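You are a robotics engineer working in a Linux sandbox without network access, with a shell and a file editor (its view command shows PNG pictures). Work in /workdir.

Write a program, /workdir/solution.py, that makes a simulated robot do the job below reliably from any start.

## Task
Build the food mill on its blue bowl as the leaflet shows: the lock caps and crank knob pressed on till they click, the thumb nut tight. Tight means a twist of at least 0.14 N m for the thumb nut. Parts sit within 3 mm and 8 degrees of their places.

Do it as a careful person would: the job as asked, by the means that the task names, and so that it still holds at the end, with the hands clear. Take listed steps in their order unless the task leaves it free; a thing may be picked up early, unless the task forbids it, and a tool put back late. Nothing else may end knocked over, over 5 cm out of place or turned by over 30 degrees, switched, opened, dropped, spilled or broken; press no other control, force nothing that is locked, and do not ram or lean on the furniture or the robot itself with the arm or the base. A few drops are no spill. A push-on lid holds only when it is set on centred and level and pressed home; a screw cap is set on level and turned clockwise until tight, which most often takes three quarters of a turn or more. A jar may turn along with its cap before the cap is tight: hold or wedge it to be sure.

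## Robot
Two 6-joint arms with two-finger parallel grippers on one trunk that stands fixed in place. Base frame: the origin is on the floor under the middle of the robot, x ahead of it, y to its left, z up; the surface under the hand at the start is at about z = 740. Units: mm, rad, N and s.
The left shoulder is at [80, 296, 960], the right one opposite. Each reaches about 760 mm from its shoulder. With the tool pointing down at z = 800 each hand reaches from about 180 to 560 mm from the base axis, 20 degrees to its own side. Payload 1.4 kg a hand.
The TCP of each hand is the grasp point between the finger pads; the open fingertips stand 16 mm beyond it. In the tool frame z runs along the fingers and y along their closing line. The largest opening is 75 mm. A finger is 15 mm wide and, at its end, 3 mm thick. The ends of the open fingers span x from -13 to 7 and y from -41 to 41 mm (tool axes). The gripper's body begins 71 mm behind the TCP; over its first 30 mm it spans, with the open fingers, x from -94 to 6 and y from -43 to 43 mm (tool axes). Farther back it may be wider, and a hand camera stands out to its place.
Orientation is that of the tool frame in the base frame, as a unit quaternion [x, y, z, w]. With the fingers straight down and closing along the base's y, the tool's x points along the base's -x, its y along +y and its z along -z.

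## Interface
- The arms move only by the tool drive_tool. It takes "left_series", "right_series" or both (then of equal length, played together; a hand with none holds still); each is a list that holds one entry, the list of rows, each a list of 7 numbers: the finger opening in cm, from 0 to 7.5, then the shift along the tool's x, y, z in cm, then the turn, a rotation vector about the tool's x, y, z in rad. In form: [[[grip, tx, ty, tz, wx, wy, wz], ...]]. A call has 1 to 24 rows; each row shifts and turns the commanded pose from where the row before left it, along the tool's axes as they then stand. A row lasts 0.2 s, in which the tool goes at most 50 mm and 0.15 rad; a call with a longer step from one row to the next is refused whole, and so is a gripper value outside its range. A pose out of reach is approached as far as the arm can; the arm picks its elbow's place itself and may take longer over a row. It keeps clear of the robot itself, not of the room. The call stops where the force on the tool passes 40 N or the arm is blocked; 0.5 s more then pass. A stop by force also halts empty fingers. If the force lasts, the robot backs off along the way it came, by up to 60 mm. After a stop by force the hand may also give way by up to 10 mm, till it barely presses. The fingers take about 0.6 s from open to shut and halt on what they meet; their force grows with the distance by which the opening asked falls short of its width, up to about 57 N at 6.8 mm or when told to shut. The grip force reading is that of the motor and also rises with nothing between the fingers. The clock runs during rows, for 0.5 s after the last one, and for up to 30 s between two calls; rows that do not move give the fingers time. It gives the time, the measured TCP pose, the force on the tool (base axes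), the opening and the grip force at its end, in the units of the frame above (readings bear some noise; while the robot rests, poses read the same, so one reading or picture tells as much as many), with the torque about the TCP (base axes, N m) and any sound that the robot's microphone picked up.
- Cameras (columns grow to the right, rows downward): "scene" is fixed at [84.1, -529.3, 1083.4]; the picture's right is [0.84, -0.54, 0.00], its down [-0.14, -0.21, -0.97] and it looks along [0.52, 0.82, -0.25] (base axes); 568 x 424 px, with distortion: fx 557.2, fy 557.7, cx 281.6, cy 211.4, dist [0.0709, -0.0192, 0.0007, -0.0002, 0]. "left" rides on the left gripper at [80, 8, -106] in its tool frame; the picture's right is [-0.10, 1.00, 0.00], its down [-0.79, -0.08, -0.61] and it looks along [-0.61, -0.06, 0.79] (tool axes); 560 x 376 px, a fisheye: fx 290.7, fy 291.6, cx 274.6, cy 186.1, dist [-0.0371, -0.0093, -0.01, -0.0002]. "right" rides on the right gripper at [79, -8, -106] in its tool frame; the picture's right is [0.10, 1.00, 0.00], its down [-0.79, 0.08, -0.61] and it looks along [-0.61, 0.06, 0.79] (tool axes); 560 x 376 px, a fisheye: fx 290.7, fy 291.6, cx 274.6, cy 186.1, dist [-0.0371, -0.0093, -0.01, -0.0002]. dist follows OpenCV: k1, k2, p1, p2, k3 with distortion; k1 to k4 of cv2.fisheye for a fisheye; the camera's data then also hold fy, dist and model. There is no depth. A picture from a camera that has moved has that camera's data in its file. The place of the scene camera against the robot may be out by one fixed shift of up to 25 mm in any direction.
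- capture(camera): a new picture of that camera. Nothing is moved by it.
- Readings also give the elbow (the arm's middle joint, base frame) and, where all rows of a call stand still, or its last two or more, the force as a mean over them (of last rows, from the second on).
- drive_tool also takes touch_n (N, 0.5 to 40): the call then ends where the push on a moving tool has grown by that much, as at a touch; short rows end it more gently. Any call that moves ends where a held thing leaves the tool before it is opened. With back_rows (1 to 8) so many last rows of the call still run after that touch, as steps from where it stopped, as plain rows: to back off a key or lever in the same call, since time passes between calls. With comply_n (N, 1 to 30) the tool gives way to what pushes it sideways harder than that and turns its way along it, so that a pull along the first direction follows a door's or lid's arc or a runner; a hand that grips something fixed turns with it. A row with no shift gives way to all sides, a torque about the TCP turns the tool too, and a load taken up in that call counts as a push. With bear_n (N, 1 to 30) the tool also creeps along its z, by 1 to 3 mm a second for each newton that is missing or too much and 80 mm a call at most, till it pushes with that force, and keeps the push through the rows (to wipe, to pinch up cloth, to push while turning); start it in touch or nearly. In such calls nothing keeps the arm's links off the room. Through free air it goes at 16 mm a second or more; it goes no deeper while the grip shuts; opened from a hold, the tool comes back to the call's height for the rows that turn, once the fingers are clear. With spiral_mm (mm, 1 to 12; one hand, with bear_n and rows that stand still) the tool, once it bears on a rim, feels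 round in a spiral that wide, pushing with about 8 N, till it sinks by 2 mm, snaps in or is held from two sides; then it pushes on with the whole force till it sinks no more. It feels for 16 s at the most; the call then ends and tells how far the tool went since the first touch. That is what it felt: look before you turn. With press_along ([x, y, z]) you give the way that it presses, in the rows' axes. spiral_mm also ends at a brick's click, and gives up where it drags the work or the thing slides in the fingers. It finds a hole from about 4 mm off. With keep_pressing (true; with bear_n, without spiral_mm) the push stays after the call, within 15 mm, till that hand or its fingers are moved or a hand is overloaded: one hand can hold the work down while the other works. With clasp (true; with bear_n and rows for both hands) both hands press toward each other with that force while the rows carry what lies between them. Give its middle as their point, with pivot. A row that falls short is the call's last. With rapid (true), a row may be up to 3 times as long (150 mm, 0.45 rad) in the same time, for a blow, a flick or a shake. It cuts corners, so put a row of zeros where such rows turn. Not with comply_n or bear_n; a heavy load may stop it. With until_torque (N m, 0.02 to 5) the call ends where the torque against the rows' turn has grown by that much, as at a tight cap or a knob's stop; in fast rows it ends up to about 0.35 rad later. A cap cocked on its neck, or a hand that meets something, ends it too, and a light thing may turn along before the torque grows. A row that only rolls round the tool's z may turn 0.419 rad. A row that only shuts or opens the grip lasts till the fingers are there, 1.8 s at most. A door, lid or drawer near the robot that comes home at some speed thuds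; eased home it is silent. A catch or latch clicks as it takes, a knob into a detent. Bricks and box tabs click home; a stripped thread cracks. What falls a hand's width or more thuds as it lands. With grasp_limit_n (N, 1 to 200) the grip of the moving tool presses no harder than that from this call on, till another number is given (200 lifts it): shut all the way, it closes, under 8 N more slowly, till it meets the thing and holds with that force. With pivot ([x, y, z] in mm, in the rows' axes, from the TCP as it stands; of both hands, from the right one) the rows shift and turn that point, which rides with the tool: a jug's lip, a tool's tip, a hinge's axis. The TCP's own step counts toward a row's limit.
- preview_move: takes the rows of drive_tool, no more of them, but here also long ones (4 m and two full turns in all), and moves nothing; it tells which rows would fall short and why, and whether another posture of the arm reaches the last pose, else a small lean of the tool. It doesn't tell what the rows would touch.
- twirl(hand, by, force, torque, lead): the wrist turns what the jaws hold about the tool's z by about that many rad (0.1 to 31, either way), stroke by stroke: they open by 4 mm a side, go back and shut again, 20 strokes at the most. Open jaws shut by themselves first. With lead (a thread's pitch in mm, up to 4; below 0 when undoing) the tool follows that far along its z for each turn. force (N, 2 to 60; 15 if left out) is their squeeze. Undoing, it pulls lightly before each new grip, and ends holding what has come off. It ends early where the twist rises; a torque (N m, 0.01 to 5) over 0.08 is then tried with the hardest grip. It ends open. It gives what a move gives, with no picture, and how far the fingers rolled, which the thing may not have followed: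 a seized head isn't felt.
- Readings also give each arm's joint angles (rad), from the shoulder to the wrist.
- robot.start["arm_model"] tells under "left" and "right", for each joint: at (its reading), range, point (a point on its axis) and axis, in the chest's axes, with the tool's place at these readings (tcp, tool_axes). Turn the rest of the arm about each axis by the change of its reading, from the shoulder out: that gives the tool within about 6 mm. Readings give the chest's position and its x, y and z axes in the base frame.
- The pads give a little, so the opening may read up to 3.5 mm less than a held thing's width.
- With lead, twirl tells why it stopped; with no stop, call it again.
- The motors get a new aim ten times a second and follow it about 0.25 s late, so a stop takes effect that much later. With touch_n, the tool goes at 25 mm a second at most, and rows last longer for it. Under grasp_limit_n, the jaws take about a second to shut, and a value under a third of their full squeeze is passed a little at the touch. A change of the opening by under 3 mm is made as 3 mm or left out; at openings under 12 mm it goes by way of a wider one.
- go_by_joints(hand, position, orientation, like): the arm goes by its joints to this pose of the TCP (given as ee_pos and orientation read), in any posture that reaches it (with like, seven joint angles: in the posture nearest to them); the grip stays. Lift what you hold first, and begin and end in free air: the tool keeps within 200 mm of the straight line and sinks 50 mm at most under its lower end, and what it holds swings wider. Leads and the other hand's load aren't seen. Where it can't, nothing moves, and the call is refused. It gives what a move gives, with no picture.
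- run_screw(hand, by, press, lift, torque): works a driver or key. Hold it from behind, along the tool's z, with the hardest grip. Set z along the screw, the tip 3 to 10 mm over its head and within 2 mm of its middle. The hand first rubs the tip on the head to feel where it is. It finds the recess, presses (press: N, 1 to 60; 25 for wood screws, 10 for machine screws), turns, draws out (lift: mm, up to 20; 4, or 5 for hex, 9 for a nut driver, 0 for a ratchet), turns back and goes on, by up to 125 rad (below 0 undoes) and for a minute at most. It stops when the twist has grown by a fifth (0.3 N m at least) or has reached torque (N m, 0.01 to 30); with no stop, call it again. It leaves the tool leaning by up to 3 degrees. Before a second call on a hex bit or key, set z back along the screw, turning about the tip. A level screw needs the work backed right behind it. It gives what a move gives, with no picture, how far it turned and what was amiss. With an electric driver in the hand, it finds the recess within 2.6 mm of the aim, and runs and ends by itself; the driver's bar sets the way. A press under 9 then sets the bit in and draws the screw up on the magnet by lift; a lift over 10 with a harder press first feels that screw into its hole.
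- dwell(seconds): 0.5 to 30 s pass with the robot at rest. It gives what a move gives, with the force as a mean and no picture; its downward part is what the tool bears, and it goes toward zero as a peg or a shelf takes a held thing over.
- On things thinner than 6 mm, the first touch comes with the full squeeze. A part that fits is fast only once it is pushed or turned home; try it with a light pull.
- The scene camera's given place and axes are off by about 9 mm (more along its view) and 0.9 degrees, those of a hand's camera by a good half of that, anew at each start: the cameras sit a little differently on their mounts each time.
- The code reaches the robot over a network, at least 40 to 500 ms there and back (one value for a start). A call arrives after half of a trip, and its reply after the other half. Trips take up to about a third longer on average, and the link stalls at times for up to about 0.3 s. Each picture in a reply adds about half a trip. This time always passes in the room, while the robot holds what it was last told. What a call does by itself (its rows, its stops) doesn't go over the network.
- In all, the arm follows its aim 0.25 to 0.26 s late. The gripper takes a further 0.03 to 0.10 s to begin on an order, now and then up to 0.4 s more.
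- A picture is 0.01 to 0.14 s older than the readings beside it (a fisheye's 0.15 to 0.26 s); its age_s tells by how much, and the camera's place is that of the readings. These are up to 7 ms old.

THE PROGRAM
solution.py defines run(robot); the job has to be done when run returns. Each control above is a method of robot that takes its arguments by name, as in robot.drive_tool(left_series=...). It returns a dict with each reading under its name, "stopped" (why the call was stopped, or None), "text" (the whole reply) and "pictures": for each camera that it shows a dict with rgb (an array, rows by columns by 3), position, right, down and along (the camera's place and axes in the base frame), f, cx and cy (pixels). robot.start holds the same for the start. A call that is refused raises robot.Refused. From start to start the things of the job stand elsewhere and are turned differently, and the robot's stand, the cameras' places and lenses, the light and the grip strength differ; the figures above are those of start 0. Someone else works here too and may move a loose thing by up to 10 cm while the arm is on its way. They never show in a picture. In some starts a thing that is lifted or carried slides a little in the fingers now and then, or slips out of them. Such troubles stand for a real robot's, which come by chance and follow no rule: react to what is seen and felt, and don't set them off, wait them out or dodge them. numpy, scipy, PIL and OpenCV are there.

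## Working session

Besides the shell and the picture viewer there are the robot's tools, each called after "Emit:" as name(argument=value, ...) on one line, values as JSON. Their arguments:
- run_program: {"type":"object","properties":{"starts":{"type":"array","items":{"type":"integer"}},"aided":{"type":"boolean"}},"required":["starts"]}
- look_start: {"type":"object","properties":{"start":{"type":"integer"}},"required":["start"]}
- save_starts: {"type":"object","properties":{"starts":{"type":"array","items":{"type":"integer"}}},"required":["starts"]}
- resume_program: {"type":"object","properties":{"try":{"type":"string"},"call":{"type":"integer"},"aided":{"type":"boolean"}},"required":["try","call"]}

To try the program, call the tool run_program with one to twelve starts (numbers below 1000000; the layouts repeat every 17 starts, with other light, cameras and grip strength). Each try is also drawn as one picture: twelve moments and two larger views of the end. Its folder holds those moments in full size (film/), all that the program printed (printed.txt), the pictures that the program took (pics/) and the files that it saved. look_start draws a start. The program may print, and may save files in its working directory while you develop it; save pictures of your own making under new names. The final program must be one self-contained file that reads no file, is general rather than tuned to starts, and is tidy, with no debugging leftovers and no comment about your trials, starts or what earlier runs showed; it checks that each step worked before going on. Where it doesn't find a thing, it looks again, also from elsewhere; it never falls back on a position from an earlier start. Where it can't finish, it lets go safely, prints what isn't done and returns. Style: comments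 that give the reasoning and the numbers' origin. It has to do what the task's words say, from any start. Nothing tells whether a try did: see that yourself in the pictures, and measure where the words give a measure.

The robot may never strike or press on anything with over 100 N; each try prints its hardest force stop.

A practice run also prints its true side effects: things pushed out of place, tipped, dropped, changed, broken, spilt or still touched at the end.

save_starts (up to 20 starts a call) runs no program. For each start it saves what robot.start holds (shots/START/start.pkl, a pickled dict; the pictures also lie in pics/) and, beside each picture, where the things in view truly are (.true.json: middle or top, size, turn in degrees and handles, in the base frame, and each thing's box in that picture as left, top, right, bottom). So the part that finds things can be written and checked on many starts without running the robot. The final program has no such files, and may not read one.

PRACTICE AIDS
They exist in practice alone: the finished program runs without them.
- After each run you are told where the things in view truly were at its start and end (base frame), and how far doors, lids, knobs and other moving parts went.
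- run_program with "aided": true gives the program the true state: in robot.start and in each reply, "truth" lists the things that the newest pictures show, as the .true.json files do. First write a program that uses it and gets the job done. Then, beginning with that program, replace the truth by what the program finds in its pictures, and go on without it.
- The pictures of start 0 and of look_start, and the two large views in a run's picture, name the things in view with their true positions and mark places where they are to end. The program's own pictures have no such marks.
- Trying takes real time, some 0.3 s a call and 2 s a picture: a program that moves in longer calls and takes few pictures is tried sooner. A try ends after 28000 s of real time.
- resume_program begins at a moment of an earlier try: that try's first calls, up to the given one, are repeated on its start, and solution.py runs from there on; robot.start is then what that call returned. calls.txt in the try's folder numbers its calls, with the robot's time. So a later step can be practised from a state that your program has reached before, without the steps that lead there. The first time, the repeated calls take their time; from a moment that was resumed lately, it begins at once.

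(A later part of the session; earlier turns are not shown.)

```bash
cd /workdir && cp -r src src_b038 && cat src/a_math.py src/b_solids.py src/c_parts.py
```

```text
import itertools
import math

import cv2
import numpy as np
from scipy import ndimage
from scipy.linalg import block_diag
from scipy.spatial import ConvexHull

# ----------------------------------------------------------------------------------------------
# Frames. Lengths are mm and angles rad; a pose is a 4x4 matrix; a twist is (shift, turn).
# ----------------------------------------------------------------------------------------------

DEG = math.pi / 180
TABLE = 740.0                       # given height of the table; it also fixes the estimate's z
UP = np.array([0.0, 0.0, 1.0])
EYE3 = np.eye(3)
FREE = math.inf


def rot(turn):
    return cv2.Rodrigues(np.asarray(turn, float).reshape(3, 1))[0]


def turn_of(R):
    """Rotation vector of a rotation matrix."""
    w = np.array([R[2, 1] - R[1, 2], R[0, 2] - R[2, 0], R[1, 0] - R[0, 1]]) / 2
    sine, cosine = math.sqrt(w @ w), (R[0, 0] + R[1, 1] + R[2, 2] - 1) / 2
    if cosine < -0.9:
        return cv2.Rodrigues(np.ascontiguousarray(R))[0].ravel()
    return w * (math.atan2(sine, cosine) / sine) if sine > 1e-12 else w


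def rot_x(a):
    return rot((a, 0, 0))


def rot_y(a):
    return rot((0, a, 0))


def rot_z(a):
    return rot((0, 0, a))


def quaternion_matrix(q):
    v, w = np.asarray(q[:3], float), q[3]
    return rot(unit(v) * 2 * math.atan2(norm(v), w))


def norm(v):
    return np.linalg.norm(v, axis=-1)


def unit(v):
    v = np.asarray(v, float)
    return v / np.maximum(norm(v), 1e-12)[..., None]


def cross(a, b):
    return np.array([a[1] * b[2] - a[2] * b[1], a[2] * b[0] - a[0] * b[2], a[0] * b[1] - a[1] * b[0]])


def skew(v):
    return np.array([[0, -v[2], v[1]], [v[2], 0, -v[0]], [-v[1], v[0], 0]])


def wrap(a, period=2 * math.pi):
    return (a + period / 2) % period - period / 2


def frame(R=EYE3, p=(0, 0, 0)):
    T = np.eye(4)
    T[:3, :3], T[:3, 3] = R, p
    return T


def shift(x=0.0, y=0.0, z=0.0):
    return frame(EYE3, (x, y, z))


def raised(T, by):
    return shift(z=by) @ T


def turning(point, a):
    """A turn about the vertical through a point."""
    return frame(rot_z(a), point - rot_z(a) @ point)


def inv(T):
    return frame(T[:3, :3].T, -T[:3, :3].T @ T[:3, 3])


def apply(T, X):
    return np.asarray(X, float) @ T[:3, :3].T + T[:3, 3]


def pose_of(twist):
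    return frame(rot(twist[3:]), twist[:3])


def twist_of(T):
    return np.concatenate([T[:3, 3], turn_of(T[:3, :3])])


def adjoint(T):
    """Carries a twist given in frame T into T's parent frame."""
    A = np.zeros((6, 6))
    A[:3, :3] = A[3:, 3:] = T[:3, :3]
    A[:3, 3:] = skew(T[:3, 3]) @ T[:3, :3]
    return A


def yaw_of(T):
    return math.atan2(T[1, 0], T[0, 0])


def tilt_of(T):
    return math.acos(min(1.0, max(-1.0, T[2, 2])))


def angle_between(a, b):
    return math.acos(min(1.0, max(-1.0, float(unit(a) @ unit(b)))))


def spreads(mm, degrees):
    """Standard deviations of a twist from one value or three for each of its halves."""
    return np.concatenate([np.ones(3) * mm, np.ones(3) * degrees * DEG])


# ----------------------------------------------------------------------------------------------
# Solids. Each can list the edges that an eye may see, tell which rays it blocks, and give the
# distance of points from it. So one model serves both for seeing and for keeping clear.
# ----------------------------------------------------------------------------------------------

def sample_line(a, b, gap):
    """Evenly spaced points on a segment, with their tangents."""
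    a, b = np.asarray(a, float), np.asarray(b, float)
    n = max(1, int(round(norm(b - a) / gap)))
    return a + ((np.arange(n) + 0.5) / n)[:, None] * (b - a), np.tile(unit(b - a), (n, 1))


def sample_circle(x, y, z, r, gap):
    n = int(np.clip(2 * math.pi * r / gap, 12, 96))
    a = np.arange(n) * 2 * math.pi / n
    return (np.column_stack([x + r * np.cos(a), y + r * np.sin(a), np.full(n, z)]),
            np.column_stack([-np.sin(a), np.cos(a), np.zeros(n)]))


class Lathe:
    """A closed (radius, height) profile turned about a vertical axis."""

    def __init__(self, profile, at=(0, 0), soft=()):
        self.corners = np.array(profile, float)
        self.at = np.array([at[0], at[1], 0.0])
        self.soft = soft            # corners that show no edge
        a, b = self.corners, np.roll(self.corners, -1, 0)
        off_axis = a[:, 0] + b[:, 0] > 0
        self.a, self.b = a[off_axis], b[off_axis]

    def hull_points(self):
        return np.vstack([sample_circle(*self.at[:2], z, r, 1e3)[0] for r, z in self.corners])

    def edges(self, eye, gap):
        found = [sample_circle(*self.at[:2], z, r, gap) for i, (r, z) in enumerate(self.corners)
                 if r > 0 and i not in self.soft]
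        e = eye - self.at
        bearing, away = math.atan2(e[1], e[0]), max(math.hypot(e[0], e[1]), 1e-6)
        for (r0, z0), (r1, z1) in zip(self.a, self.b):
            if z1 - z0 < 1.5:
                continue
            # An outer wall's outline runs where the line of sight grazes its cone.
            cosine = (r0 + (e[2] - z0) * (r1 - r0) / (z1 - z0)) / away
            if abs(cosine) < 1:
                for a in (bearing + math.acos(cosine), bearing - math.acos(cosine)):
                    ray = np.array([math.cos(a), math.sin(a), 0])
                    found.append(sample_line(self.at + r0 * ray + z0 * UP, self.at + r1 * ray + z1 * UP, gap))
        return found

    def blocks(self, origin, direction, length):
        ox, oy, oz = (origin - self.at).T[:, :, None]
        dx, dy, dz = direction.T[:, :, None]
        (r0, z0), (r1, z1) = self.a.T, self.b.T
        flat, far = z0 == z1, length[:, None]
        near = 0.4                  # so that a point isn't hidden by its own surface
        with np.errstate(all='ignore'):
            t = (z0[flat] - oz) / dz
            r = np.hypot(ox + t * dx, oy + t * dy)
            hit = ((t > near) & (t < far) & ((r - r0[flat]) * (r - r1[flat]) < 0)).any(1)
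            r0, z0, r1, z1 = r0[~flat], z0[~flat], r1[~flat], z1[~flat]
            slope = (r1 - r0) / (z1 - z0)
            m, n = r0 + slope * (oz - z0), slope * dz
            a, b, c = dx * dx + dy * dy - n * n, ox * dx + oy * dy - m * n, ox * ox + oy * oy - m * m
            # A ray that only grazes (chord under 0.8 mm) belongs to the outline.
            root = np.sqrt(np.where(b * b - a * c > (near * a) ** 2, b * b - a * c, np.nan))
            for t in ((root - b) / a, (-root - b) / a):
                z = oz + t * dz
                hit |= ((t > near) & (t < far) & ((z - z0) * (z - z1) < 0)).any(1)
        return hit

    def distance(self, X):
        X = X - self.at
        p = np.column_stack([np.hypot(X[:, 0], X[:, 1]), X[:, 2]])[:, None]
        side, to = self.b - self.a, p - self.a
        t = np.clip((to * side).sum(2) / (side * side).sum(1), 0, 1)
        d = norm(to - t[..., None] * side).min(1)
        with np.errstate(all='ignore'):
            level = to[..., 1] / side[:, 1]
            crossings = (((self.a[:, 1] > p[..., 1]) != (self.b[:, 1] > p[..., 1]))
                         & (level * side[:, 0] > to[..., 0])).sum(1)
        return np.where(crossings % 2 == 1, -d, d)


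class Hull:
    """The convex hull of some points; its visible edges are given as segments and circles."""

    def __init__(self, points, lines=(), circles=(), grow=0.0):
        self.points, self.lines, self.circles = np.array(points, float), lines, circles
        planes = ConvexHull(self.points).equations
        planes = planes[np.unique(planes.round(5), axis=0, return_index=True)[1]]
        self.normals, self.offsets = planes[:, :3], grow - planes[:, 3]

    def hull_points(self):
        return self.points

    def edges(self, eye, gap):
        return ([sample_line(a, b, gap) for a, b in self.lines]
                + [sample_circle(*circle, gap) for circle in self.circles])

    def blocks(self, origin, direction, length):
        rate = direction @ self.normals.T
        rate[np.abs(rate) < 1e-9] = 1e-9
        t = (self.offsets + 1e-6 - origin @ self.normals.T) / rate
        enters = np.maximum(np.where(rate < 0, t, -np.inf).max(1), 0)
        return np.minimum(np.where(rate > 0, t, np.inf).min(1), length) > enters + 0.4

    def distance(self, X):
        """Exact in front of a face, too small (so on the safe side) off a corner."""
        return (X @ self.normals.T - self.offsets).max(1)


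def prism(outline, z0, z1, holes=(), seams=()):
    """A convex outline drawn up from z0 to z1. Seams are sides that merge into another solid."""
    lines = []
    for i, a in enumerate(outline):
        b = outline[(i + 1) % len(outline)]
        if i not in seams:
            lines += [((*a, z0), (*b, z0)), ((*a, z1), (*b, z1))]
            if (i - 1) % len(outline) not in seams:
                lines.append(((*a, z0), (*a, z1)))
    return Hull([(*a, z) for a in outline for z in (z0, z1)], lines, [(x, 0, z1, r) for x, r in holes])


def bar(x0, x1, half, z0, z1, holes=(), seams=()):
    """A box along x; its sides 1 and 3 are the ends at x1 and x0."""
    return prism([(x0, -half), (x1, -half), (x1, half), (x0, half)], z0, z1, holes, seams)


def rod(r, z0, z1, at=(0, 0), soft=()):
    return Lathe([(0, z0), (r, z0), (r, z1), (0, z1)], at, soft)


def tube(bore, r, z0, z1):
    return Lathe([(bore, z0), (r, z0), (r, z1), (bore, z1)])


class Shape:
    """A union of solids."""

    def __init__(self, *solids):
        self.solids = solids
        self.points = np.vstack([s.hull_points() for s in solids])
        self.cloud = np.vstack([self.points] + [X for s in solids for X, _ in s.edges(UP, 20.0)])
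        low, high = self.points.min(0), self.points.max(0)
        self.middle, self.height = (low + high) / 2, high[2]
        self.radius = norm(self.points - self.middle).max()
        self.spread = norm(self.points[:, :2] - self.middle[:2]).max()

    def edges(self, eye, gap):
        found = [e for s in self.solids for e in s.edges(eye, gap)]
        return np.vstack([e[0] for e in found]), np.vstack([e[1] for e in found])

    def hides(self, X, eye):
        """Which of the points X the shape hides from the eye (all in the shape's frame)."""
        length = norm(eye - X)
        direction = (eye - X) / length[:, None]
        along = np.clip(((self.middle - X) * direction).sum(1), 0, length)
        near = np.flatnonzero(norm(X + along[:, None] * direction - self.middle) < self.radius + 2)
        hidden = np.zeros(len(X), bool)
        for solid in self.solids:
            if len(near):
                hit = solid.blocks(X[near], direction[near], length[near])
                hidden[near[hit]] = True
                near = near[~hit]
        return hidden

    def clearance(self, X, enough):
        """Least distance of the points X from the shape, up to 'enough'."""
        X = X[norm(X - self.middle) < self.radius + enough]
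        return min([enough] + [s.distance(X).min() for s in self.solids]) if len(X) else enough


# ----------------------------------------------------------------------------------------------
# Models of the parts and of the gripper, measured from close pictures. A part's origin is the
# middle of its foot as it stands in the finished mill, with z up along its bore.
# ----------------------------------------------------------------------------------------------

POST_X, PIN_X = 73.0, 48.0          # the hopper's posts and the crank's pin, from the mill's axis


def ear(side):
    """One of the hopper's two ears, with its post."""
    outline = [(side * 62, -13), (side * 85, -13), (side * 85, 13), (side * 62, 13)]
    return prism(outline, 64.3, 70, seams=(3,)), rod(4, 70, 92.2, (side * POST_X, 0), soft=(1,))


def blade(start, pieces=5):
    """One of the rotor's two blades, as flat pieces: it curls up by 16 mm over 143 degrees."""
    def corner(i, r, under=0):
        a = start + (143 * i / pieces - 2) * DEG
        return r * math.cos(a), r * math.sin(a), 0.2 + 16.2 * (i / pieces) ** 2.3 - under

    return [Hull([corner(k, r, under) for k in (i, i + 1) for r in (9, 36.5) for under in (0, 0.2)],
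                 [(corner(i, 36.5), corner(i + 1, 36.5))]
                 + [(corner(k, 11), corner(k, 36.5)) for k in (i, i + 1) if k in (0, pieces)])
            for i in range(pieces)]


SHAPES = {
    'bowl': Shape(Lathe([(0, 0), (48, 0), (62.8, 33.3), (62.8, 62), (57.6, 62), (57.6, 33.7), (45, 9), (0, 9)])),
    'hopper': Shape(Lathe([(32, 0), (42, 0), (42, 18), (53.5, 18), (53.5, 11), (56, 11), (56, 18), (64, 18), (64, 21),
                           (43.5, 21), (62.5, 69.1), (59, 69.1), (38.7, 12), (38.7, 3), (32, 3)], soft=(2, 3, 4, 6, 9)),
                    *ear(1), *ear(-1)),
    'disc': Shape(Lathe([(0, 0), (38, 0), (38, 2.4), (5.9, 2.4), (5.9, 28.5), (0, 28.5)], soft=(3,))),
    'rotor': Shape(Lathe([(0, 0), (10.5, 0), (10.5, 34), (5.5, 34), (5.5, 78), (4.5, 78), (4.5, 87.5), (2.9, 87.5),
                          (2.9, 99), (0, 99)], soft=(1, 3, 5, 7)), *blade(0), *blade(math.pi)),
    'spring': Shape(Lathe([(6, 0), (7.6, 0), (7.6, 19.8), (6, 19.8)], soft=(0, 3))),
    'collar': Shape(tube(6.5, 10.9, 0, 10)),
    'bridge': Shape(bar(-84.3, 84.3, 11, 0, 10.1, holes=[(0, 6.2), (POST_X, 4.5), (-POST_X, 4.5)])),
    'cap': Shape(rod(8.25, 0, 16.4)),
    'crank': Shape(tube(4.8, 10.9, 0, 10), bar(9, PIN_X - 5, 6.9, 0, 6.2, seams=(1, 3)),
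                   rod(8.9, 0, 6.3, (PIN_X, 0)), rod(4, 6.3, 26, (PIN_X, 0), soft=(1,))),
    'nut': Shape(Lathe([(0, 0), (7.4, 0), (7.4, 13.3), (13.4, 13.3), (13.4, 21.6), (0, 21.6)])),
    'knob': Shape(Lathe([(5.2, 0), (11, 0), (11, 31.3), (0, 31.3), (0, 21), (5.2, 21)], soft=(5,))),
}


# The ways a part may rest, as tilt and roll in degrees: first as it is laid out, then as it may
# land when dropped. The large parts are too steady to tip over.
UPRIGHT, ON_SIDE = (0, 0), (90, 0)
RESTS = {'spring': [UPRIGHT, ON_SIDE], 'collar': [UPRIGHT, ON_SIDE], 'cap': [UPRIGHT, ON_SIDE],
         'knob': [ON_SIDE, UPRIGHT], 'nut': [UPRIGHT, (65, 0), ON_SIDE, (180, 0)],
         'bridge': [UPRIGHT, (90, 90)], 'crank': [UPRIGHT, (90, 87.6), (90, -87.6)]}


def resting(name, tilt=0.0, roll=0.0):
    """Pose of a part that touches z = 0 with its middle over the origin: rolled about its axis,
    then tilted toward +x."""
    R = rot_y(tilt) @ rot_z(roll)
    T = frame(R, -R @ SHAPES[name].middle)
    return raised(T, -apply(T, SHAPES[name].points)[:, 2].min())


def rests(name):
    return [resting(name, tilt * DEG, roll * DEG) for tilt, roll in RESTS.get(name, [UPRIGHT])]


def attitude(pose):
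    return tilt_of(pose), math.atan2(pose[2, 1], -pose[2, 0])


def fallen(pose):
    return tilt_of(pose) > 40 * DEG


def slanted(pose):
    """Neither upright nor upside down."""
    return abs(pose[2, 2]) < 0.975


def landed(name, pose, tilt=None):
    """The pose on the table under this one, with the given tilt or else the next one it can fall to."""
    now, roll = attitude(pose)
    if tilt is None:
        tilt = max(t for t in (0, 65, 90, 180) if t < now / DEG + 10) * DEG
    heading = yaw_of(pose @ frame(rot_z(-roll) @ rot_y(-now)))
    return frame(rot_z(heading), (*apply(pose, SHAPES[name].middle)[:2], TABLE)) @ resting(name, tilt, roll)


# A finger in the tool's frame, from its inner face outward. Sections: (z, back x, thickness).
FINGER_FRONT = 6.5
FINGER_SECTIONS = [(16, -5.7, 2.65), (-10.3, -30, 7.1), (-40, -62, 19.3), (-56, -94, 26)]


def finger_shape(side):
    corners = [[(x, side * y, z) for x in (FINGER_FRONT, back) for y in (0, thick)]
               for z, back, thick in FINGER_SECTIONS]
    # Grown by 1 mm, so that no edge is looked for right beside the finger's own.
    return Shape(*(Hull(a + b, grow=1.0) for a, b in zip(corners, corners[1:])))


def finger_cloud(side):
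    """Points along a finger's four long edges, 3 mm apart near its tip."""
    z = -np.concatenate([np.arange(-16, 10, 3), np.arange(10, 57, 5.75)])
    depth, back, thick = np.array(FINGER_SECTIONS).T
    back, thick = np.interp(-z, -depth, back), np.interp(-z, -depth, thick)
    return np.vstack([np.column_stack([back + (FINGER_FRONT - back) * k, side * y, z])
                      for k in (0, 0.5, 1) for y in (0 * z, thick)])


FINGERS = {side: finger_shape(side) for side in (1, -1)}
FINGER_CLOUDS = {side: finger_cloud(side) for side in (1, -1)}
PALM = Shape(Hull(list(itertools.product((-94, 7), (-50, 50), (-56, -100))), grow=1.0))
PALM_CLOUD = np.array([(x, y, -58) for x in np.linspace(-94, 7, 9) for y in np.linspace(-45, 45, 9)])
# Balls (centres, radius) about the camera with its rod, and about the motor and the wrist.
HAND_BALLS = [(np.array([(80, -10, -106), (80, 10, -106), (90, 0, -120), (45, 0, -115)]), 24.0),
              (np.array([(-43, 0, -105), (-43, 0, -140), (-43, 0, -175)]), 45.0)]
BODY = Shape(Hull(list(itertools.product((6, 114), (-34, 34), (-82, -144)))),
             Hull(list(itertools.product((-90, 4), (-46, 46), (-100, -220)))))


def gripper_shapes(T, opening):
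    return [(FINGERS[s], T @ shift(y=s * opening / 2)) for s in (1, -1)] + [(PALM, T)]


def gripper_cloud(opening):
    return np.vstack([FINGER_CLOUDS[s] + (0, s * opening / 2, 0) for s in (1, -1)] + [PALM_CLOUD])


class FingerOutline:
    """The open fingers' outline as their own camera sees it: the outer edge, the tip, and the
    inner face's back edge."""

    middle, radius = np.array([0.0, 0.0, -10.0]), 45.0

    def __init__(self, opening):
        self.half = opening / 2

    def edges(self, eye, gap):
        outer = [(FINGER_FRONT, 2.95, 14), (FINGER_FRONT, 7.1, -10.3), (FINGER_FRONT, 22.2, -47)]
        inner = [(-8.6, 0, 13), (-13.4, 0, 8), (-19.7, 0, 0), (-25.8, 0, -10), (-32.2, 0, -20)]
        tip = [(FINGER_FRONT, 0.8, 16), (FINGER_FRONT, 2.0, 16)]
        found = []
        for line, step in ((outer, 2.0), (inner, 2.0), (tip, 0.4)):
            for side in (1, -1):
                X = (np.array(line) + (0, self.half, 0)) * (1, side, 1)
                found += [sample_line(a, b, step) for a, b in zip(X, X[1:])]
        return np.vstack([e[0] for e in found]), np.vstack([e[1] for e in found])

    def hides(self, X, eye):
        return np.zeros(len(X), bool)
```

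```bash
cd /workdir && cat src/d_sight.py src/e_kin.py src/f_belief.py
```

```text
# ----------------------------------------------------------------------------------------------
# Seeing. A thing's pose is measured by laying its model's edges over those of a picture.
# ----------------------------------------------------------------------------------------------

class View:
    """One picture of a hand's fisheye, with the states that both arms had when it was taken."""

    BINS = 8                        # edge directions told apart in the coarse search

    def __init__(self, picture, hand, states):
        self.hand, self.states = hand, states
        self.rgb = picture['rgb']
        self.focal = np.array([picture['f'], picture['fy']])
        self.centre = np.array([picture['cx'], picture['cy']])
        self.k = np.array(picture['dist'])
        self.size = np.array(self.rgb.shape[1::-1])
        # The lens blurs light, not grey values: edges lie unbiased only in the squared picture.
        self.light = cv2.GaussianBlur((self.rgb.astype(np.float32) / 255) ** 2, (0, 0), 0.6)
        steps = norm(np.diff(self.light[20:200:3, 120:440], axis=1))
        self.grain = float(np.median(steps / (self.light[20:200:3, 121:440].mean(2) + 0.02)))
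        self.strength, self.tints = None, {}

    def pixel(self, x):
        """Pixels of points in the camera's frame (OpenCV's fisheye model)."""
        r = np.maximum(np.hypot(x[..., 0], x[..., 1]), 1e-9)
        angle = np.arctan2(r, x[..., 2])
        return x[..., :2] * (angle * self.stretch(angle) / r)[..., None] * self.focal + self.centre

    def stretch(self, angle):
        t, k = np.minimum(angle, 1.25) ** 2, self.k
        return 1 + t * (k[0] + t * (k[1] + t * (k[2] + t * k[3])))

    def ray(self, uv):
        m = (np.asarray(uv, float) - self.centre) / self.focal
        r = angle = np.maximum(norm(m), 1e-9)
        for _ in range(8):
            angle = r / self.stretch(angle)
        return np.concatenate([m * (np.sin(angle) / r)[..., None], np.cos(angle)[..., None]], -1)

    def inside(self, uv):
        """Within the frame and short of the fisheye's dark rim."""
        return ((uv > 4) & (uv < self.size - 5)).all(-1) & (norm(uv - self.centre) < 268)

    def sample(self, image, uv):
        """Interpolated values at an array (rows, columns, 2) of pixels."""
        return cv2.remap(image, uv.astype(np.float32), None, cv2.INTER_LINEAR, borderMode=cv2.BORDER_REPLICATE)

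    def linearise(self, T, X):
        """Pixels of a thing's points X, and their change with a twist in the thing's frame."""
        x = apply(T, X)
        uv = self.pixel(x)
        slide = np.stack([self.pixel(x + 0.01 * T[:3, i]) - uv for i in range(3)], -1) / 0.01
        return uv, np.concatenate([slide, np.cross(X[:, None], slide)], -1)

    def edge_score(self, uv, normals):
        """Mean edge strength (0 to 1) across the normals, for many placings uv of some points."""
        if self.strength is None:
            smooth = cv2.GaussianBlur(np.log(self.light + 0.02), (0, 0), 1.0)
            gx, gy = cv2.Sobel(smooth, -1, 1, 0, scale=1 / 8), cv2.Sobel(smooth, -1, 0, 1, scale=1 / 8)
            xx, xy, yy = (gx * gx).sum(2), (gx * gy).sum(2), (gy * gy).sum(2)
            a = np.arange(self.BINS) * math.pi / self.BINS
            g = np.sqrt(np.maximum([c * c * xx + 2 * c * s * xy + s * s * yy
                                    for c, s in zip(np.cos(a).tolist(), np.sin(a).tolist())], 0))
            g = np.maximum(g - np.roll(g, self.BINS // 2, 0) - 0.3 * self.grain, 0)
            self.strength = g / (g + 0.12)
        bins = np.round(np.arctan2(normals[:, 1], normals[:, 0]) * self.BINS / math.pi).astype(int) % self.BINS
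        uv = np.clip(uv + 0.5, 0, self.size - 1).astype(int)
        return self.strength[bins, uv[..., 1], uv[..., 0]].mean(-1)

    def nearest_edges(self, uv, normals, reach):
        """For each point, how far along its normal the likeliest edge lies, and its weight."""
        steps = np.arange(-reach - 1, reach + 1.01, 0.5)
        across = uv[:, None] + steps[None, :, None] * normals[:, None]
        along = (normals[:, ::-1] * (1.1, -1.1))[:, None]
        profile = sum(self.sample(self.light, across + k * along) for k in (-1, 0, 1)) / 3
        slope, level = norm(profile[:, 2:] - profile[:, :-2]), profile[:, 1:-1].mean(2) + 0.02
        peak = (slope[:, 1:-1] >= slope[:, :-2]) & (slope[:, 1:-1] > slope[:, 2:])
        merit = peak * np.sqrt(slope / level)[:, 1:-1] * np.exp(-0.5 * (steps[2:-2] / (0.6 * reach)) ** 2)
        i, j = np.arange(len(uv)), merit.argmax(1) + 1
        a, b, c = slope[i, j - 1], slope[i, j], slope[i, j + 1]
        offset = steps[1:-1][j] + 0.25 * (a - c) / np.minimum(a - 2 * b + c, -1e-9)
        weight = np.clip((b / level[i, j] - 1.3 * self.grain - 0.01) / (0.08 + self.grain), 0, 1)
        weight *= merit.max(1) > 0
        return np.where(weight > 0, offset, 0), weight


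class Fit:
    """A shape laid over a picture. 'pose' is in the camera's frame; 'screens' lists the shapes
    that may hide it, with their poses in that frame."""

    def __init__(self, view, shape, pose, screens):
        self.view, self.shape, self.pose, self.screens = view, shape, pose, screens
        self.match = self.seen = 0.0
        self.information, self.pull = np.zeros((6, 6)), np.zeros(6)
        self.trace()

    def trace(self):
        """Lists the edge points that the camera should see, about 3 pixels apart."""
        view, T = self.view, self.pose
        eye = inv(T)[:3, 3]
        self.scale = norm(eye - self.shape.middle) / view.focal[0]          # mm a pixel
        X, tangents = self.shape.edges(eye, max(3 * self.scale, self.shape.radius / 22))
        own = np.flatnonzero(~self.shape.hides(X, eye))
        keep = own[view.inside(view.pixel(apply(T, X[own])))]
        for shape, pose in self.screens:
            into = inv(pose)
            keep = keep[~shape.hides(apply(into @ T, X[keep]), into[:3, 3])]
        self.X, self.tangents, self.seen = X[keep], tangents[keep], len(keep) / max(len(own), 1)

    def project(self):
        uv, J = self.view.linearise(self.pose, self.X)
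        along = unit(np.einsum('nij,nj->ni', J[..., :3], self.tangents))
        return uv, along[:, ::-1] * (1, -1), J

    def search(self, spread):
        """Moves to the best overlap within three deviations: first over a grid of shifts in
        the picture, then over random draws of all the other freedoms."""
        uv, normals, J = (a[::len(self.X) // 120 + 1] for a in self.project())
        to_pixels = J.mean(0)
        wander = to_pixels @ spread @ to_pixels.T + 0.01 * np.eye(2)
        gain = spread @ to_pixels.T @ np.linalg.inv(wander)
        far = np.minimum(3.2 * np.sqrt(np.diag(wander)), 90)
        stride = max(1.2, math.sqrt(far.prod()) / 40)
        grid = np.stack(np.meshgrid(*(np.arange(-(f // stride), f // stride + 1) * stride for f in far)), -1)
        twists = grid.reshape(-1, 2) @ gain.T
        values, vectors = np.linalg.eigh(spread - gain @ wander @ gain.T + gain @ gain.T)
        root = vectors * np.sqrt(np.maximum(values, 0))
        firmness = np.linalg.inv(spread)
        rng = np.random.default_rng(0)
        for shrink in (1.2, 0.6, 0.3, 0.0):
            placed = uv + (twists @ J.reshape(-1, 6).T).reshape(len(twists), -1, 2)
            score = self.view.edge_score(placed, normals) - 0.006 * (twists @ firmness * twists).sum(1)
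            best = twists[np.argsort(-score)[:6]]
            twists = np.vstack([best, np.repeat(best, 80, 0) + shrink * rng.normal(size=(80 * len(best), 6)) @ root.T])
        self.pose = self.pose @ pose_of(best[0])
        self.trace()

    def refine(self, spread):
        """Fits the pose to the edges, given its covariance beforehand. 'match' becomes the
        share of the model's edge points that lie on an edge of the picture."""
        if len(self.X) < 10:
            return self
        start, firmness = self.pose, np.linalg.inv(spread)
        _, normals, J = self.project()
        J = np.einsum('ni,nij->nj', normals, J)
        unsure = math.sqrt((J @ spread * J).sum(1).mean())
        if unsure > 1.3:
            self.search(spread)
        for reach in (3.5, 2.5, 2.0, 2.0) if unsure > 0.7 else (2.5, 2.0):
            if len(self.X) < 10:
                return self
            uv, normals, J = self.project()
            J = np.einsum('ni,nij->nj', normals, J)
            offset, weight = self.view.nearest_edges(uv, normals, reach)
            # Two edges side by side blur into one, which lies between them.
            apart = uv[:, None] - uv
            sideways = np.abs((apart * normals[:, None]).sum(2))
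            twins = ((norm(apart) < 4) & (sideways > 0.9) & (sideways < 2.8)
                     & (np.abs(normals @ normals.T) > 0.9)).any(1)
            before, step = twist_of(inv(start) @ self.pose), np.zeros(6)
            for _ in range(4):
                miss = J @ step - offset
                w = weight * np.where(twins, 0.3, 1) / (1 + (miss / (reach / 4)) ** 2) / 0.45 ** 2
                self.information = J.T @ (J * w[:, None])
                step = np.linalg.solve(self.information + firmness, J.T @ (w * offset) - firmness @ before)
            miss = J @ step - offset
            self.pose, self.pull = self.pose @ pose_of(step), J.T @ (w * miss)
            self.match = float((np.minimum(2 * weight, 1) * (np.abs(miss) < np.where(twins, 1.4, 0.9))).mean())
            if reach > 2:
                self.trace()
        return self

    def evidence(self):
        """The pose, and the curvature and slope of the fit's cost there."""
        blunt = np.linalg.inv(np.eye(6) + self.information @ self.floor())
        return self.pose, blunt @ self.information, blunt @ self.pull

    def floor(self):
        """Covariance of what no number of points averages out (blur, shading, the model's own
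        errors): 0.15 pixel sideways, and 0.2 pixel on the thing's size and turn."""
        sight = self.shape.middle - inv(self.pose)[:3, 3]
        share = 0.2 * self.scale / self.shape.radius
        F = np.diag([(0.15 * self.scale) ** 2] * 3 + [(1.5 * share) ** 2] * 3)
        F[:3, :3] += share ** 2 * np.outer(sight, sight)
        A = adjoint(shift(*self.shape.middle))
        return A @ F @ A.T


# ----------------------------------------------------------------------------------------------
# The arm's kinematics, and a model of how its true pose differs from its readings.
# ----------------------------------------------------------------------------------------------

JOINTS = [0, 1, 3, 4, 5, 6]         # the third of the seven readings belongs to no joint


class Chain:
    """One arm. Its errors are 6 joint offsets, 4 bendings under weight, 3 link lengths and the
    shift (3) and tilt (2) of its foot. Their spreads are set to cover the 2 to 6 degrees and
    few millimetres that the robot's description gives."""

    SPREAD = np.array([0.9 * DEG] + [2.2 * DEG] * 5 + [0.15 * DEG, 0.2 * DEG, 0.5 * DEG, 1.0 * DEG]
                      + [1.5] * 3 + [20.0] * 3 + [0.5 * DEG, 0.8 * DEG])
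    MASS = [1.3, 1.0, 0.4, 0.4, 0.7]        # rough kg of the links; only their ratio matters

    def __init__(self, model, chest):
        self.zero = np.array(model['at'])[JOINTS]
        self.limits = np.array(model['range'])[JOINTS]
        self.points = np.array(model['point'])[JOINTS] + chest
        self.axes = unit(np.array(model['axis'])[JOINTS])
        u, _, vt = np.linalg.svd(np.array(model['tool_axes']).T)
        self.tool = frame(u @ vt, np.array(model['tcp']) + chest)
        self.foot = self.points[0]

    def forward(self, q):
        """The tool's pose, and a point on each joint's axis with the axis."""
        R, t = EYE3, np.zeros(3)
        points, axes = np.empty((6, 3)), np.empty((6, 3))
        for i in range(6):
            points[i], axes[i] = R @ self.points[i] + t, R @ self.axes[i]
            R = R @ rot(self.axes[i] * (q[i] - self.zero[i]))
            t = points[i] - R @ self.points[i]
        return frame(R, t) @ self.tool, points, axes

    def pose(self, q):
        return self.forward(q)[0]

    def wrist(self, q):
        """Balls (centres in the tool's frame, radius) about the wrist's two motors, which don't
        roll with the tool. The second one stands out sideways."""
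        T, points, axes = self.forward(q)
        drum = points[4] + 22 * axes[4] * np.sign(axes[4] @ (points[4] - points[5]))
        return [(apply(inv(T), [drum]), 37.0), (apply(inv(T), [points[3]]), 48.0)]

    def solve(self, T, q):
        """Joint angles near q that give the pose T, or None if it is out of reach."""
        q = np.array(q, float)
        lever = 200.0               # weighs a turn against a shift
        for _ in range(30):
            now, points, axes = self.forward(q)
            miss = np.concatenate([T[:3, 3] - now[:3, 3], lever * turn_of(T[:3, :3] @ now[:3, :3].T)])
            if miss @ miss < 1e-4:
                return q
            J = np.vstack([cross(axes.T, (now[:3, 3] - points).T), lever * axes.T])
            step = np.linalg.solve(J.T @ J + 4 * np.eye(6), J.T @ miss)
            q += step * min(1.0, 0.5 / np.abs(step).max())
        return None

    def guess(self, T):
        """A posture with the elbow up that points at T, for 'solve' to start from."""
        heading = math.atan2(T[1, 3] - self.foot[1], T[0, 3] - self.foot[0])
        local = rot_z(-heading) @ T[:3, :3]
        pitch = math.atan2(local[0, 2], -local[2, 2])
        roll = yaw_of(rot_y(pitch) @ local @ np.diag([-1.0, 1.0, -1.0]))
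        return np.array([-heading, 0.8, 1.2, float(np.clip(1.1 - pitch, -1.2, 1.4)), math.pi / 2, roll])

    def room(self, q):
        """Least distance of the joints from their limits."""
        return -1.0 if q is None else np.minimum(q - self.limits[:, 0], self.limits[:, 1] - q).min()

    def correction(self, q, errors):
        """The motion that takes the tool as read to the tool as it is, and how that varies
        with the errors (as twists in the base frame)."""
        read, points, axes = self.forward(q)
        weights = [(points[1] + points[2]) / 2, (points[2] + points[3]) / 2, points[4], points[5],
                   apply(read, (-40, 0, -100))]
        load = np.array([sum(axes[i] @ cross(weights[k] - points[i], -9.81e-3 * self.MASS[k] * UP)
                             for k in range(i - 1, 5)) for i in range(1, 5)])
        bent = q + errors[:6]
        bent[1:5] += errors[6:10] * load
        true, points, axes = self.forward(bent)
        links = unit(points[2:5] - points[1:4])
        true[:3, 3] += errors[10:13] @ links
        foot = shift(*(self.foot + errors[13:16])) @ frame(rot((*errors[16:], 0))) @ shift(*-self.foot)
        J = np.zeros((6, 18))
        J[:3, :6], J[3:, :6] = cross(points.T, axes.T), axes.T
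        J[:, 6:10] = J[:, 1:5] * load
        J[:3, 10:13] = links.T
        J[:, 13:] = adjoint(shift(*self.foot))[:, :5]
        return foot @ true @ inv(read), J

    def prior(self):
        """Covariance of the errors. The fingertips are off by millimetres though the angles are
        off by degrees, so the errors cancel, to about 4 mm, in the middle of the arm's range."""
        T = frame(aimed(0, 0), (500, self.foot[1], 900))
        J = self.correction(self.solve(T, self.guess(T)), np.zeros(18))[1]
        G = (adjoint(shift(*-T[:3, 3])) @ J)[:3]
        return np.linalg.inv(np.diag(self.SPREAD ** -2) + G.T @ G / 4.0 ** 2)


# ----------------------------------------------------------------------------------------------
# The estimate: one Kalman filter over the arms' errors, the cameras' mounts and every part's
# pose. Each picture of a part thus also calibrates the arm that took it.
# ----------------------------------------------------------------------------------------------

class Belief:
    def __init__(self):
        self.nodes, self.P = [], np.zeros((0, 0))

    def add(self, node, covariance):
        """Gives the node its slots in the state."""
        node.slots = len(self.P) + np.arange(len(covariance))
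        self.P = block_diag(self.P, covariance)
        self.nodes.append(node)

    def snapshot(self):
        return self.P.copy(), [dict(vars(node)) for node in self.nodes]

    def restore(self, snapshot):
        self.P = snapshot[0].copy()
        for node, fields in zip(self.nodes, snapshot[1]):
            vars(node).update(fields)

    def between(self, a, b, states=None):
        """Pose of b in a's frame (None is the base frame), and how a twist of it in its own
        frame varies with the state."""
        Ta, Ja = (np.eye(4), 0) if a is None else a.locate(len(self.P), states)
        Tb, Jb = b.locate(len(self.P), states)
        return inv(Ta) @ Tb, adjoint(inv(Tb)) @ (Jb - Ja)

    def spread(self, a, b, states=None):
        G = self.between(a, b, states)[1]
        return G @ self.P @ G.T

    def update(self, a, b, pose, information, pull=np.zeros(6), states=None):
        """Takes in that b lies at 'pose' in a's frame: an iterated Kalman step on the cost
        e'He/2 + pull'e of the twist e from that pose."""
        moved = np.zeros(len(self.P))
        for _ in range(4):
            now, G = self.between(a, b, states)
            PG = self.P @ G.T
            gain = PG @ np.linalg.inv(np.eye(6) + information @ G @ PG)
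            step = -gain @ (information @ (twist_of(inv(pose) @ now) - G @ moved) + pull) - moved
            moved += step
            for node in self.nodes:
                node.nudge(step[node.slots])
            if norm(G @ step * (1, 1, 1, 100, 100, 100)) < 1:
                break
        self.P -= gain @ information @ PG.T
        self.P = (self.P + self.P.T) / 2

    def start_over(self, prior, pictures):
        """Weighs many measurements together, which is truer than one by one where the estimate
        moves far on the way. 'prior' gives the deviations from what was thought before them, and
        its covariance; 'pictures' lists (hand, states, [(node, pose, information, pull)])."""
        for _ in range(4):
            deviation, P = prior()
            H = np.linalg.inv(P)
            g = H @ deviation
            for hand, states, measured in pictures:
                own, slack = np.zeros_like(H), hand.slots[18:]
                own[slack, slack], slope = hand.SLACK ** -2, np.zeros_like(g)
                for node, pose, information, pull in measured:
                    now, G = self.between(hand.camera, node, states)
                    own += G.T @ information @ G
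                    slope += G.T @ (information @ twist_of(inv(pose) @ now) + pull)
                # Each picture has a slack of its own.
                share = own[:, slack] @ np.linalg.inv(own[np.ix_(slack, slack)])
                H, g = H + own - share @ own[slack], g + slope - share @ slope[slack]
            self.P = np.linalg.inv((H + H.T) / 2)
            for node in self.nodes:
                node.nudge(-self.P[node.slots] @ g)

    def assume(self, a, b, pose, spread, about=np.eye(4)):
        """Takes in what contact implies. The spread is given in the frame 'about' (within b's);
        an endless one leaves that freedom open."""
        A = adjoint(inv(about)) / np.asarray(spread, float)[:, None]
        self.update(a, b, pose, A.T @ A)

    def loosen(self, thing, spread, about=None):
        """Admits that a thing may have moved; 'about' is the frame (in the base) of the spread."""
        A = np.eye(6) if about is None else adjoint(inv(thing.pose) @ about)
        self.P[np.ix_(thing.slots, thing.slots)] += A @ np.diag(np.square(spread)) @ A.T

    def put(self, thing, parent, pose, spread):
        """Starts a thing's estimate afresh, at a pose in the base frame."""
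        thing.parent, thing.known = parent, True
        thing.local = pose if parent is None else inv(parent.pose) @ pose
        self.P[thing.slots] = self.P[:, thing.slots] = 0
        self.P[thing.slots, thing.slots] = np.square(spread)

    def spin(self, thing, angle):
        """Turns a thing about its own z, with all that it carries."""
        R = frame(rot_z(angle))
        thing.local = thing.local @ R
        self.P[thing.slots] = adjoint(inv(R)) @ self.P[thing.slots]
        self.P[:, thing.slots] = self.P[:, thing.slots] @ adjoint(inv(R)).T

    def attach(self, thing, parent):
        """From now on the thing moves with the parent (a hand, a part, or None)."""
        thing.local, G = self.between(parent, thing)
        thing.parent = parent
        self.P[thing.slots] = G @ self.P
        self.P[:, thing.slots] = self.P @ G.T


class Thing:
    """A rigid thing whose pose is kept in the frame of what carries it."""

    def __init__(self, belief, name, shape, spread=np.ones(6), parent=None, local=None):
        self.name, self.shape, self.parent, self.known = name, shape, parent, local is not None
        self.local = np.eye(4) if local is None else local
        self.last_rest = None       # where it was taken from the table
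        self.astray = False         # whether it may have rolled off or tipped over
        self.seat = None            # where it is to sit, in the frame of what carries it
        belief.add(self, np.diag(np.square(spread)))

    def nudge(self, twist):
        self.local = self.local @ pose_of(twist)

    def locate(self, n, states):
        T, J = (np.eye(4), np.zeros((6, n))) if self.parent is None else self.parent.locate(n, states)
        T = T @ self.local
        J[:, self.slots] = adjoint(T)
        return T, J

    def pose_at(self, states):
        return self.local if self.parent is None else self.parent.pose_at(states) @ self.local

    @property
    def pose(self):
        return self.pose_at(None)

    @property
    def middle(self):
        return apply(self.pose, self.shape.middle)


class Tool:
    """A gripper's true frame: its reading, corrected by the arm's 18 errors and by a slack. That
    is a small twist for what those errors don't explain, and the play in the two joints that no
    weight preloads. It fades as the arm moves on."""

    LOOSE = [0, 4]
    PLAY = np.array([0.175, 0.11]) * DEG        # to either side; measured by rocking them before a camera
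    SLACK = np.concatenate([spreads(0.4, 0.08), 0.7 * PLAY])

    def __init__(self, belief, chain):
        self.belief, self.chain = belief, chain
        self.errors, self.slack_at = np.zeros(26), np.zeros(6)
        self.state, self.cache = None, (None, None)
        self.prior = block_diag(chain.prior(), np.diag(self.SLACK ** 2))
        belief.add(self, self.prior)

    def nudge(self, step):
        self.errors, self.cache = self.errors + step, (None, None)

    def carry_slack(self, q):
        """Brings the slack to these readings. A link stands still until its motor has crossed the play."""
        step, play = q - self.slack_at, self.errors[24:]
        standing = play - step[self.LOOSE]
        play = np.clip(standing, np.minimum(play, -self.PLAY), np.maximum(play, self.PLAY))
        fade = math.exp(-norm(step) / 0.4)
        keep = fade * np.concatenate([np.ones(6), np.exp(-np.abs(standing - play) / self.PLAY)])
        slots, P = self.slots[18:], self.belief.P
        P[slots] *= keep[:, None]
        P[:, slots] *= keep
        P[slots, slots] += (1 - keep ** 2) * self.SLACK ** 2
        self.nudge(np.concatenate([self.errors[:18], fade * self.errors[18:24], fade * play]) - self.errors)
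        self.slack_at = q

    def correction(self, q):
        errors = self.errors[:18].copy()
        errors[self.LOOSE] += self.errors[24:]
        return self.chain.correction(q, errors)

    def corrected(self, states):
        state = self.state if states is None else states[self]
        if self.cache[0] is not state:
            fix, J = self.correction(state.q)
            T = fix @ state.read @ pose_of(self.errors[18:24])
            self.cache = state, (T, np.hstack([J, adjoint(T), J[:, self.LOOSE]]))
        return self.cache[1]

    def locate(self, n, states):
        J = np.zeros((6, n))
        T, J[:, self.slots] = self.corrected(states)
        return T, J

    def pose_at(self, states):
        return self.corrected(states)[0]

    @property
    def pose(self):
        return self.pose_at(None)

    def pose_for(self, q):
        """The true pose at these joint readings."""
        return self.correction(q)[0] @ self.chain.pose(q) @ pose_of(self.errors[18:24])

    def joints_for(self, T, near=None):
        """The joint readings at which the tool truly has the pose T, or None."""
        q = self.chain.solve(T, self.chain.guess(T) if near is None else near)
        for _ in range(3):
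            if q is not None:
                q = self.chain.solve(inv(self.correction(q)[0]) @ T @ inv(pose_of(self.errors[18:24])), q)
        return q
```

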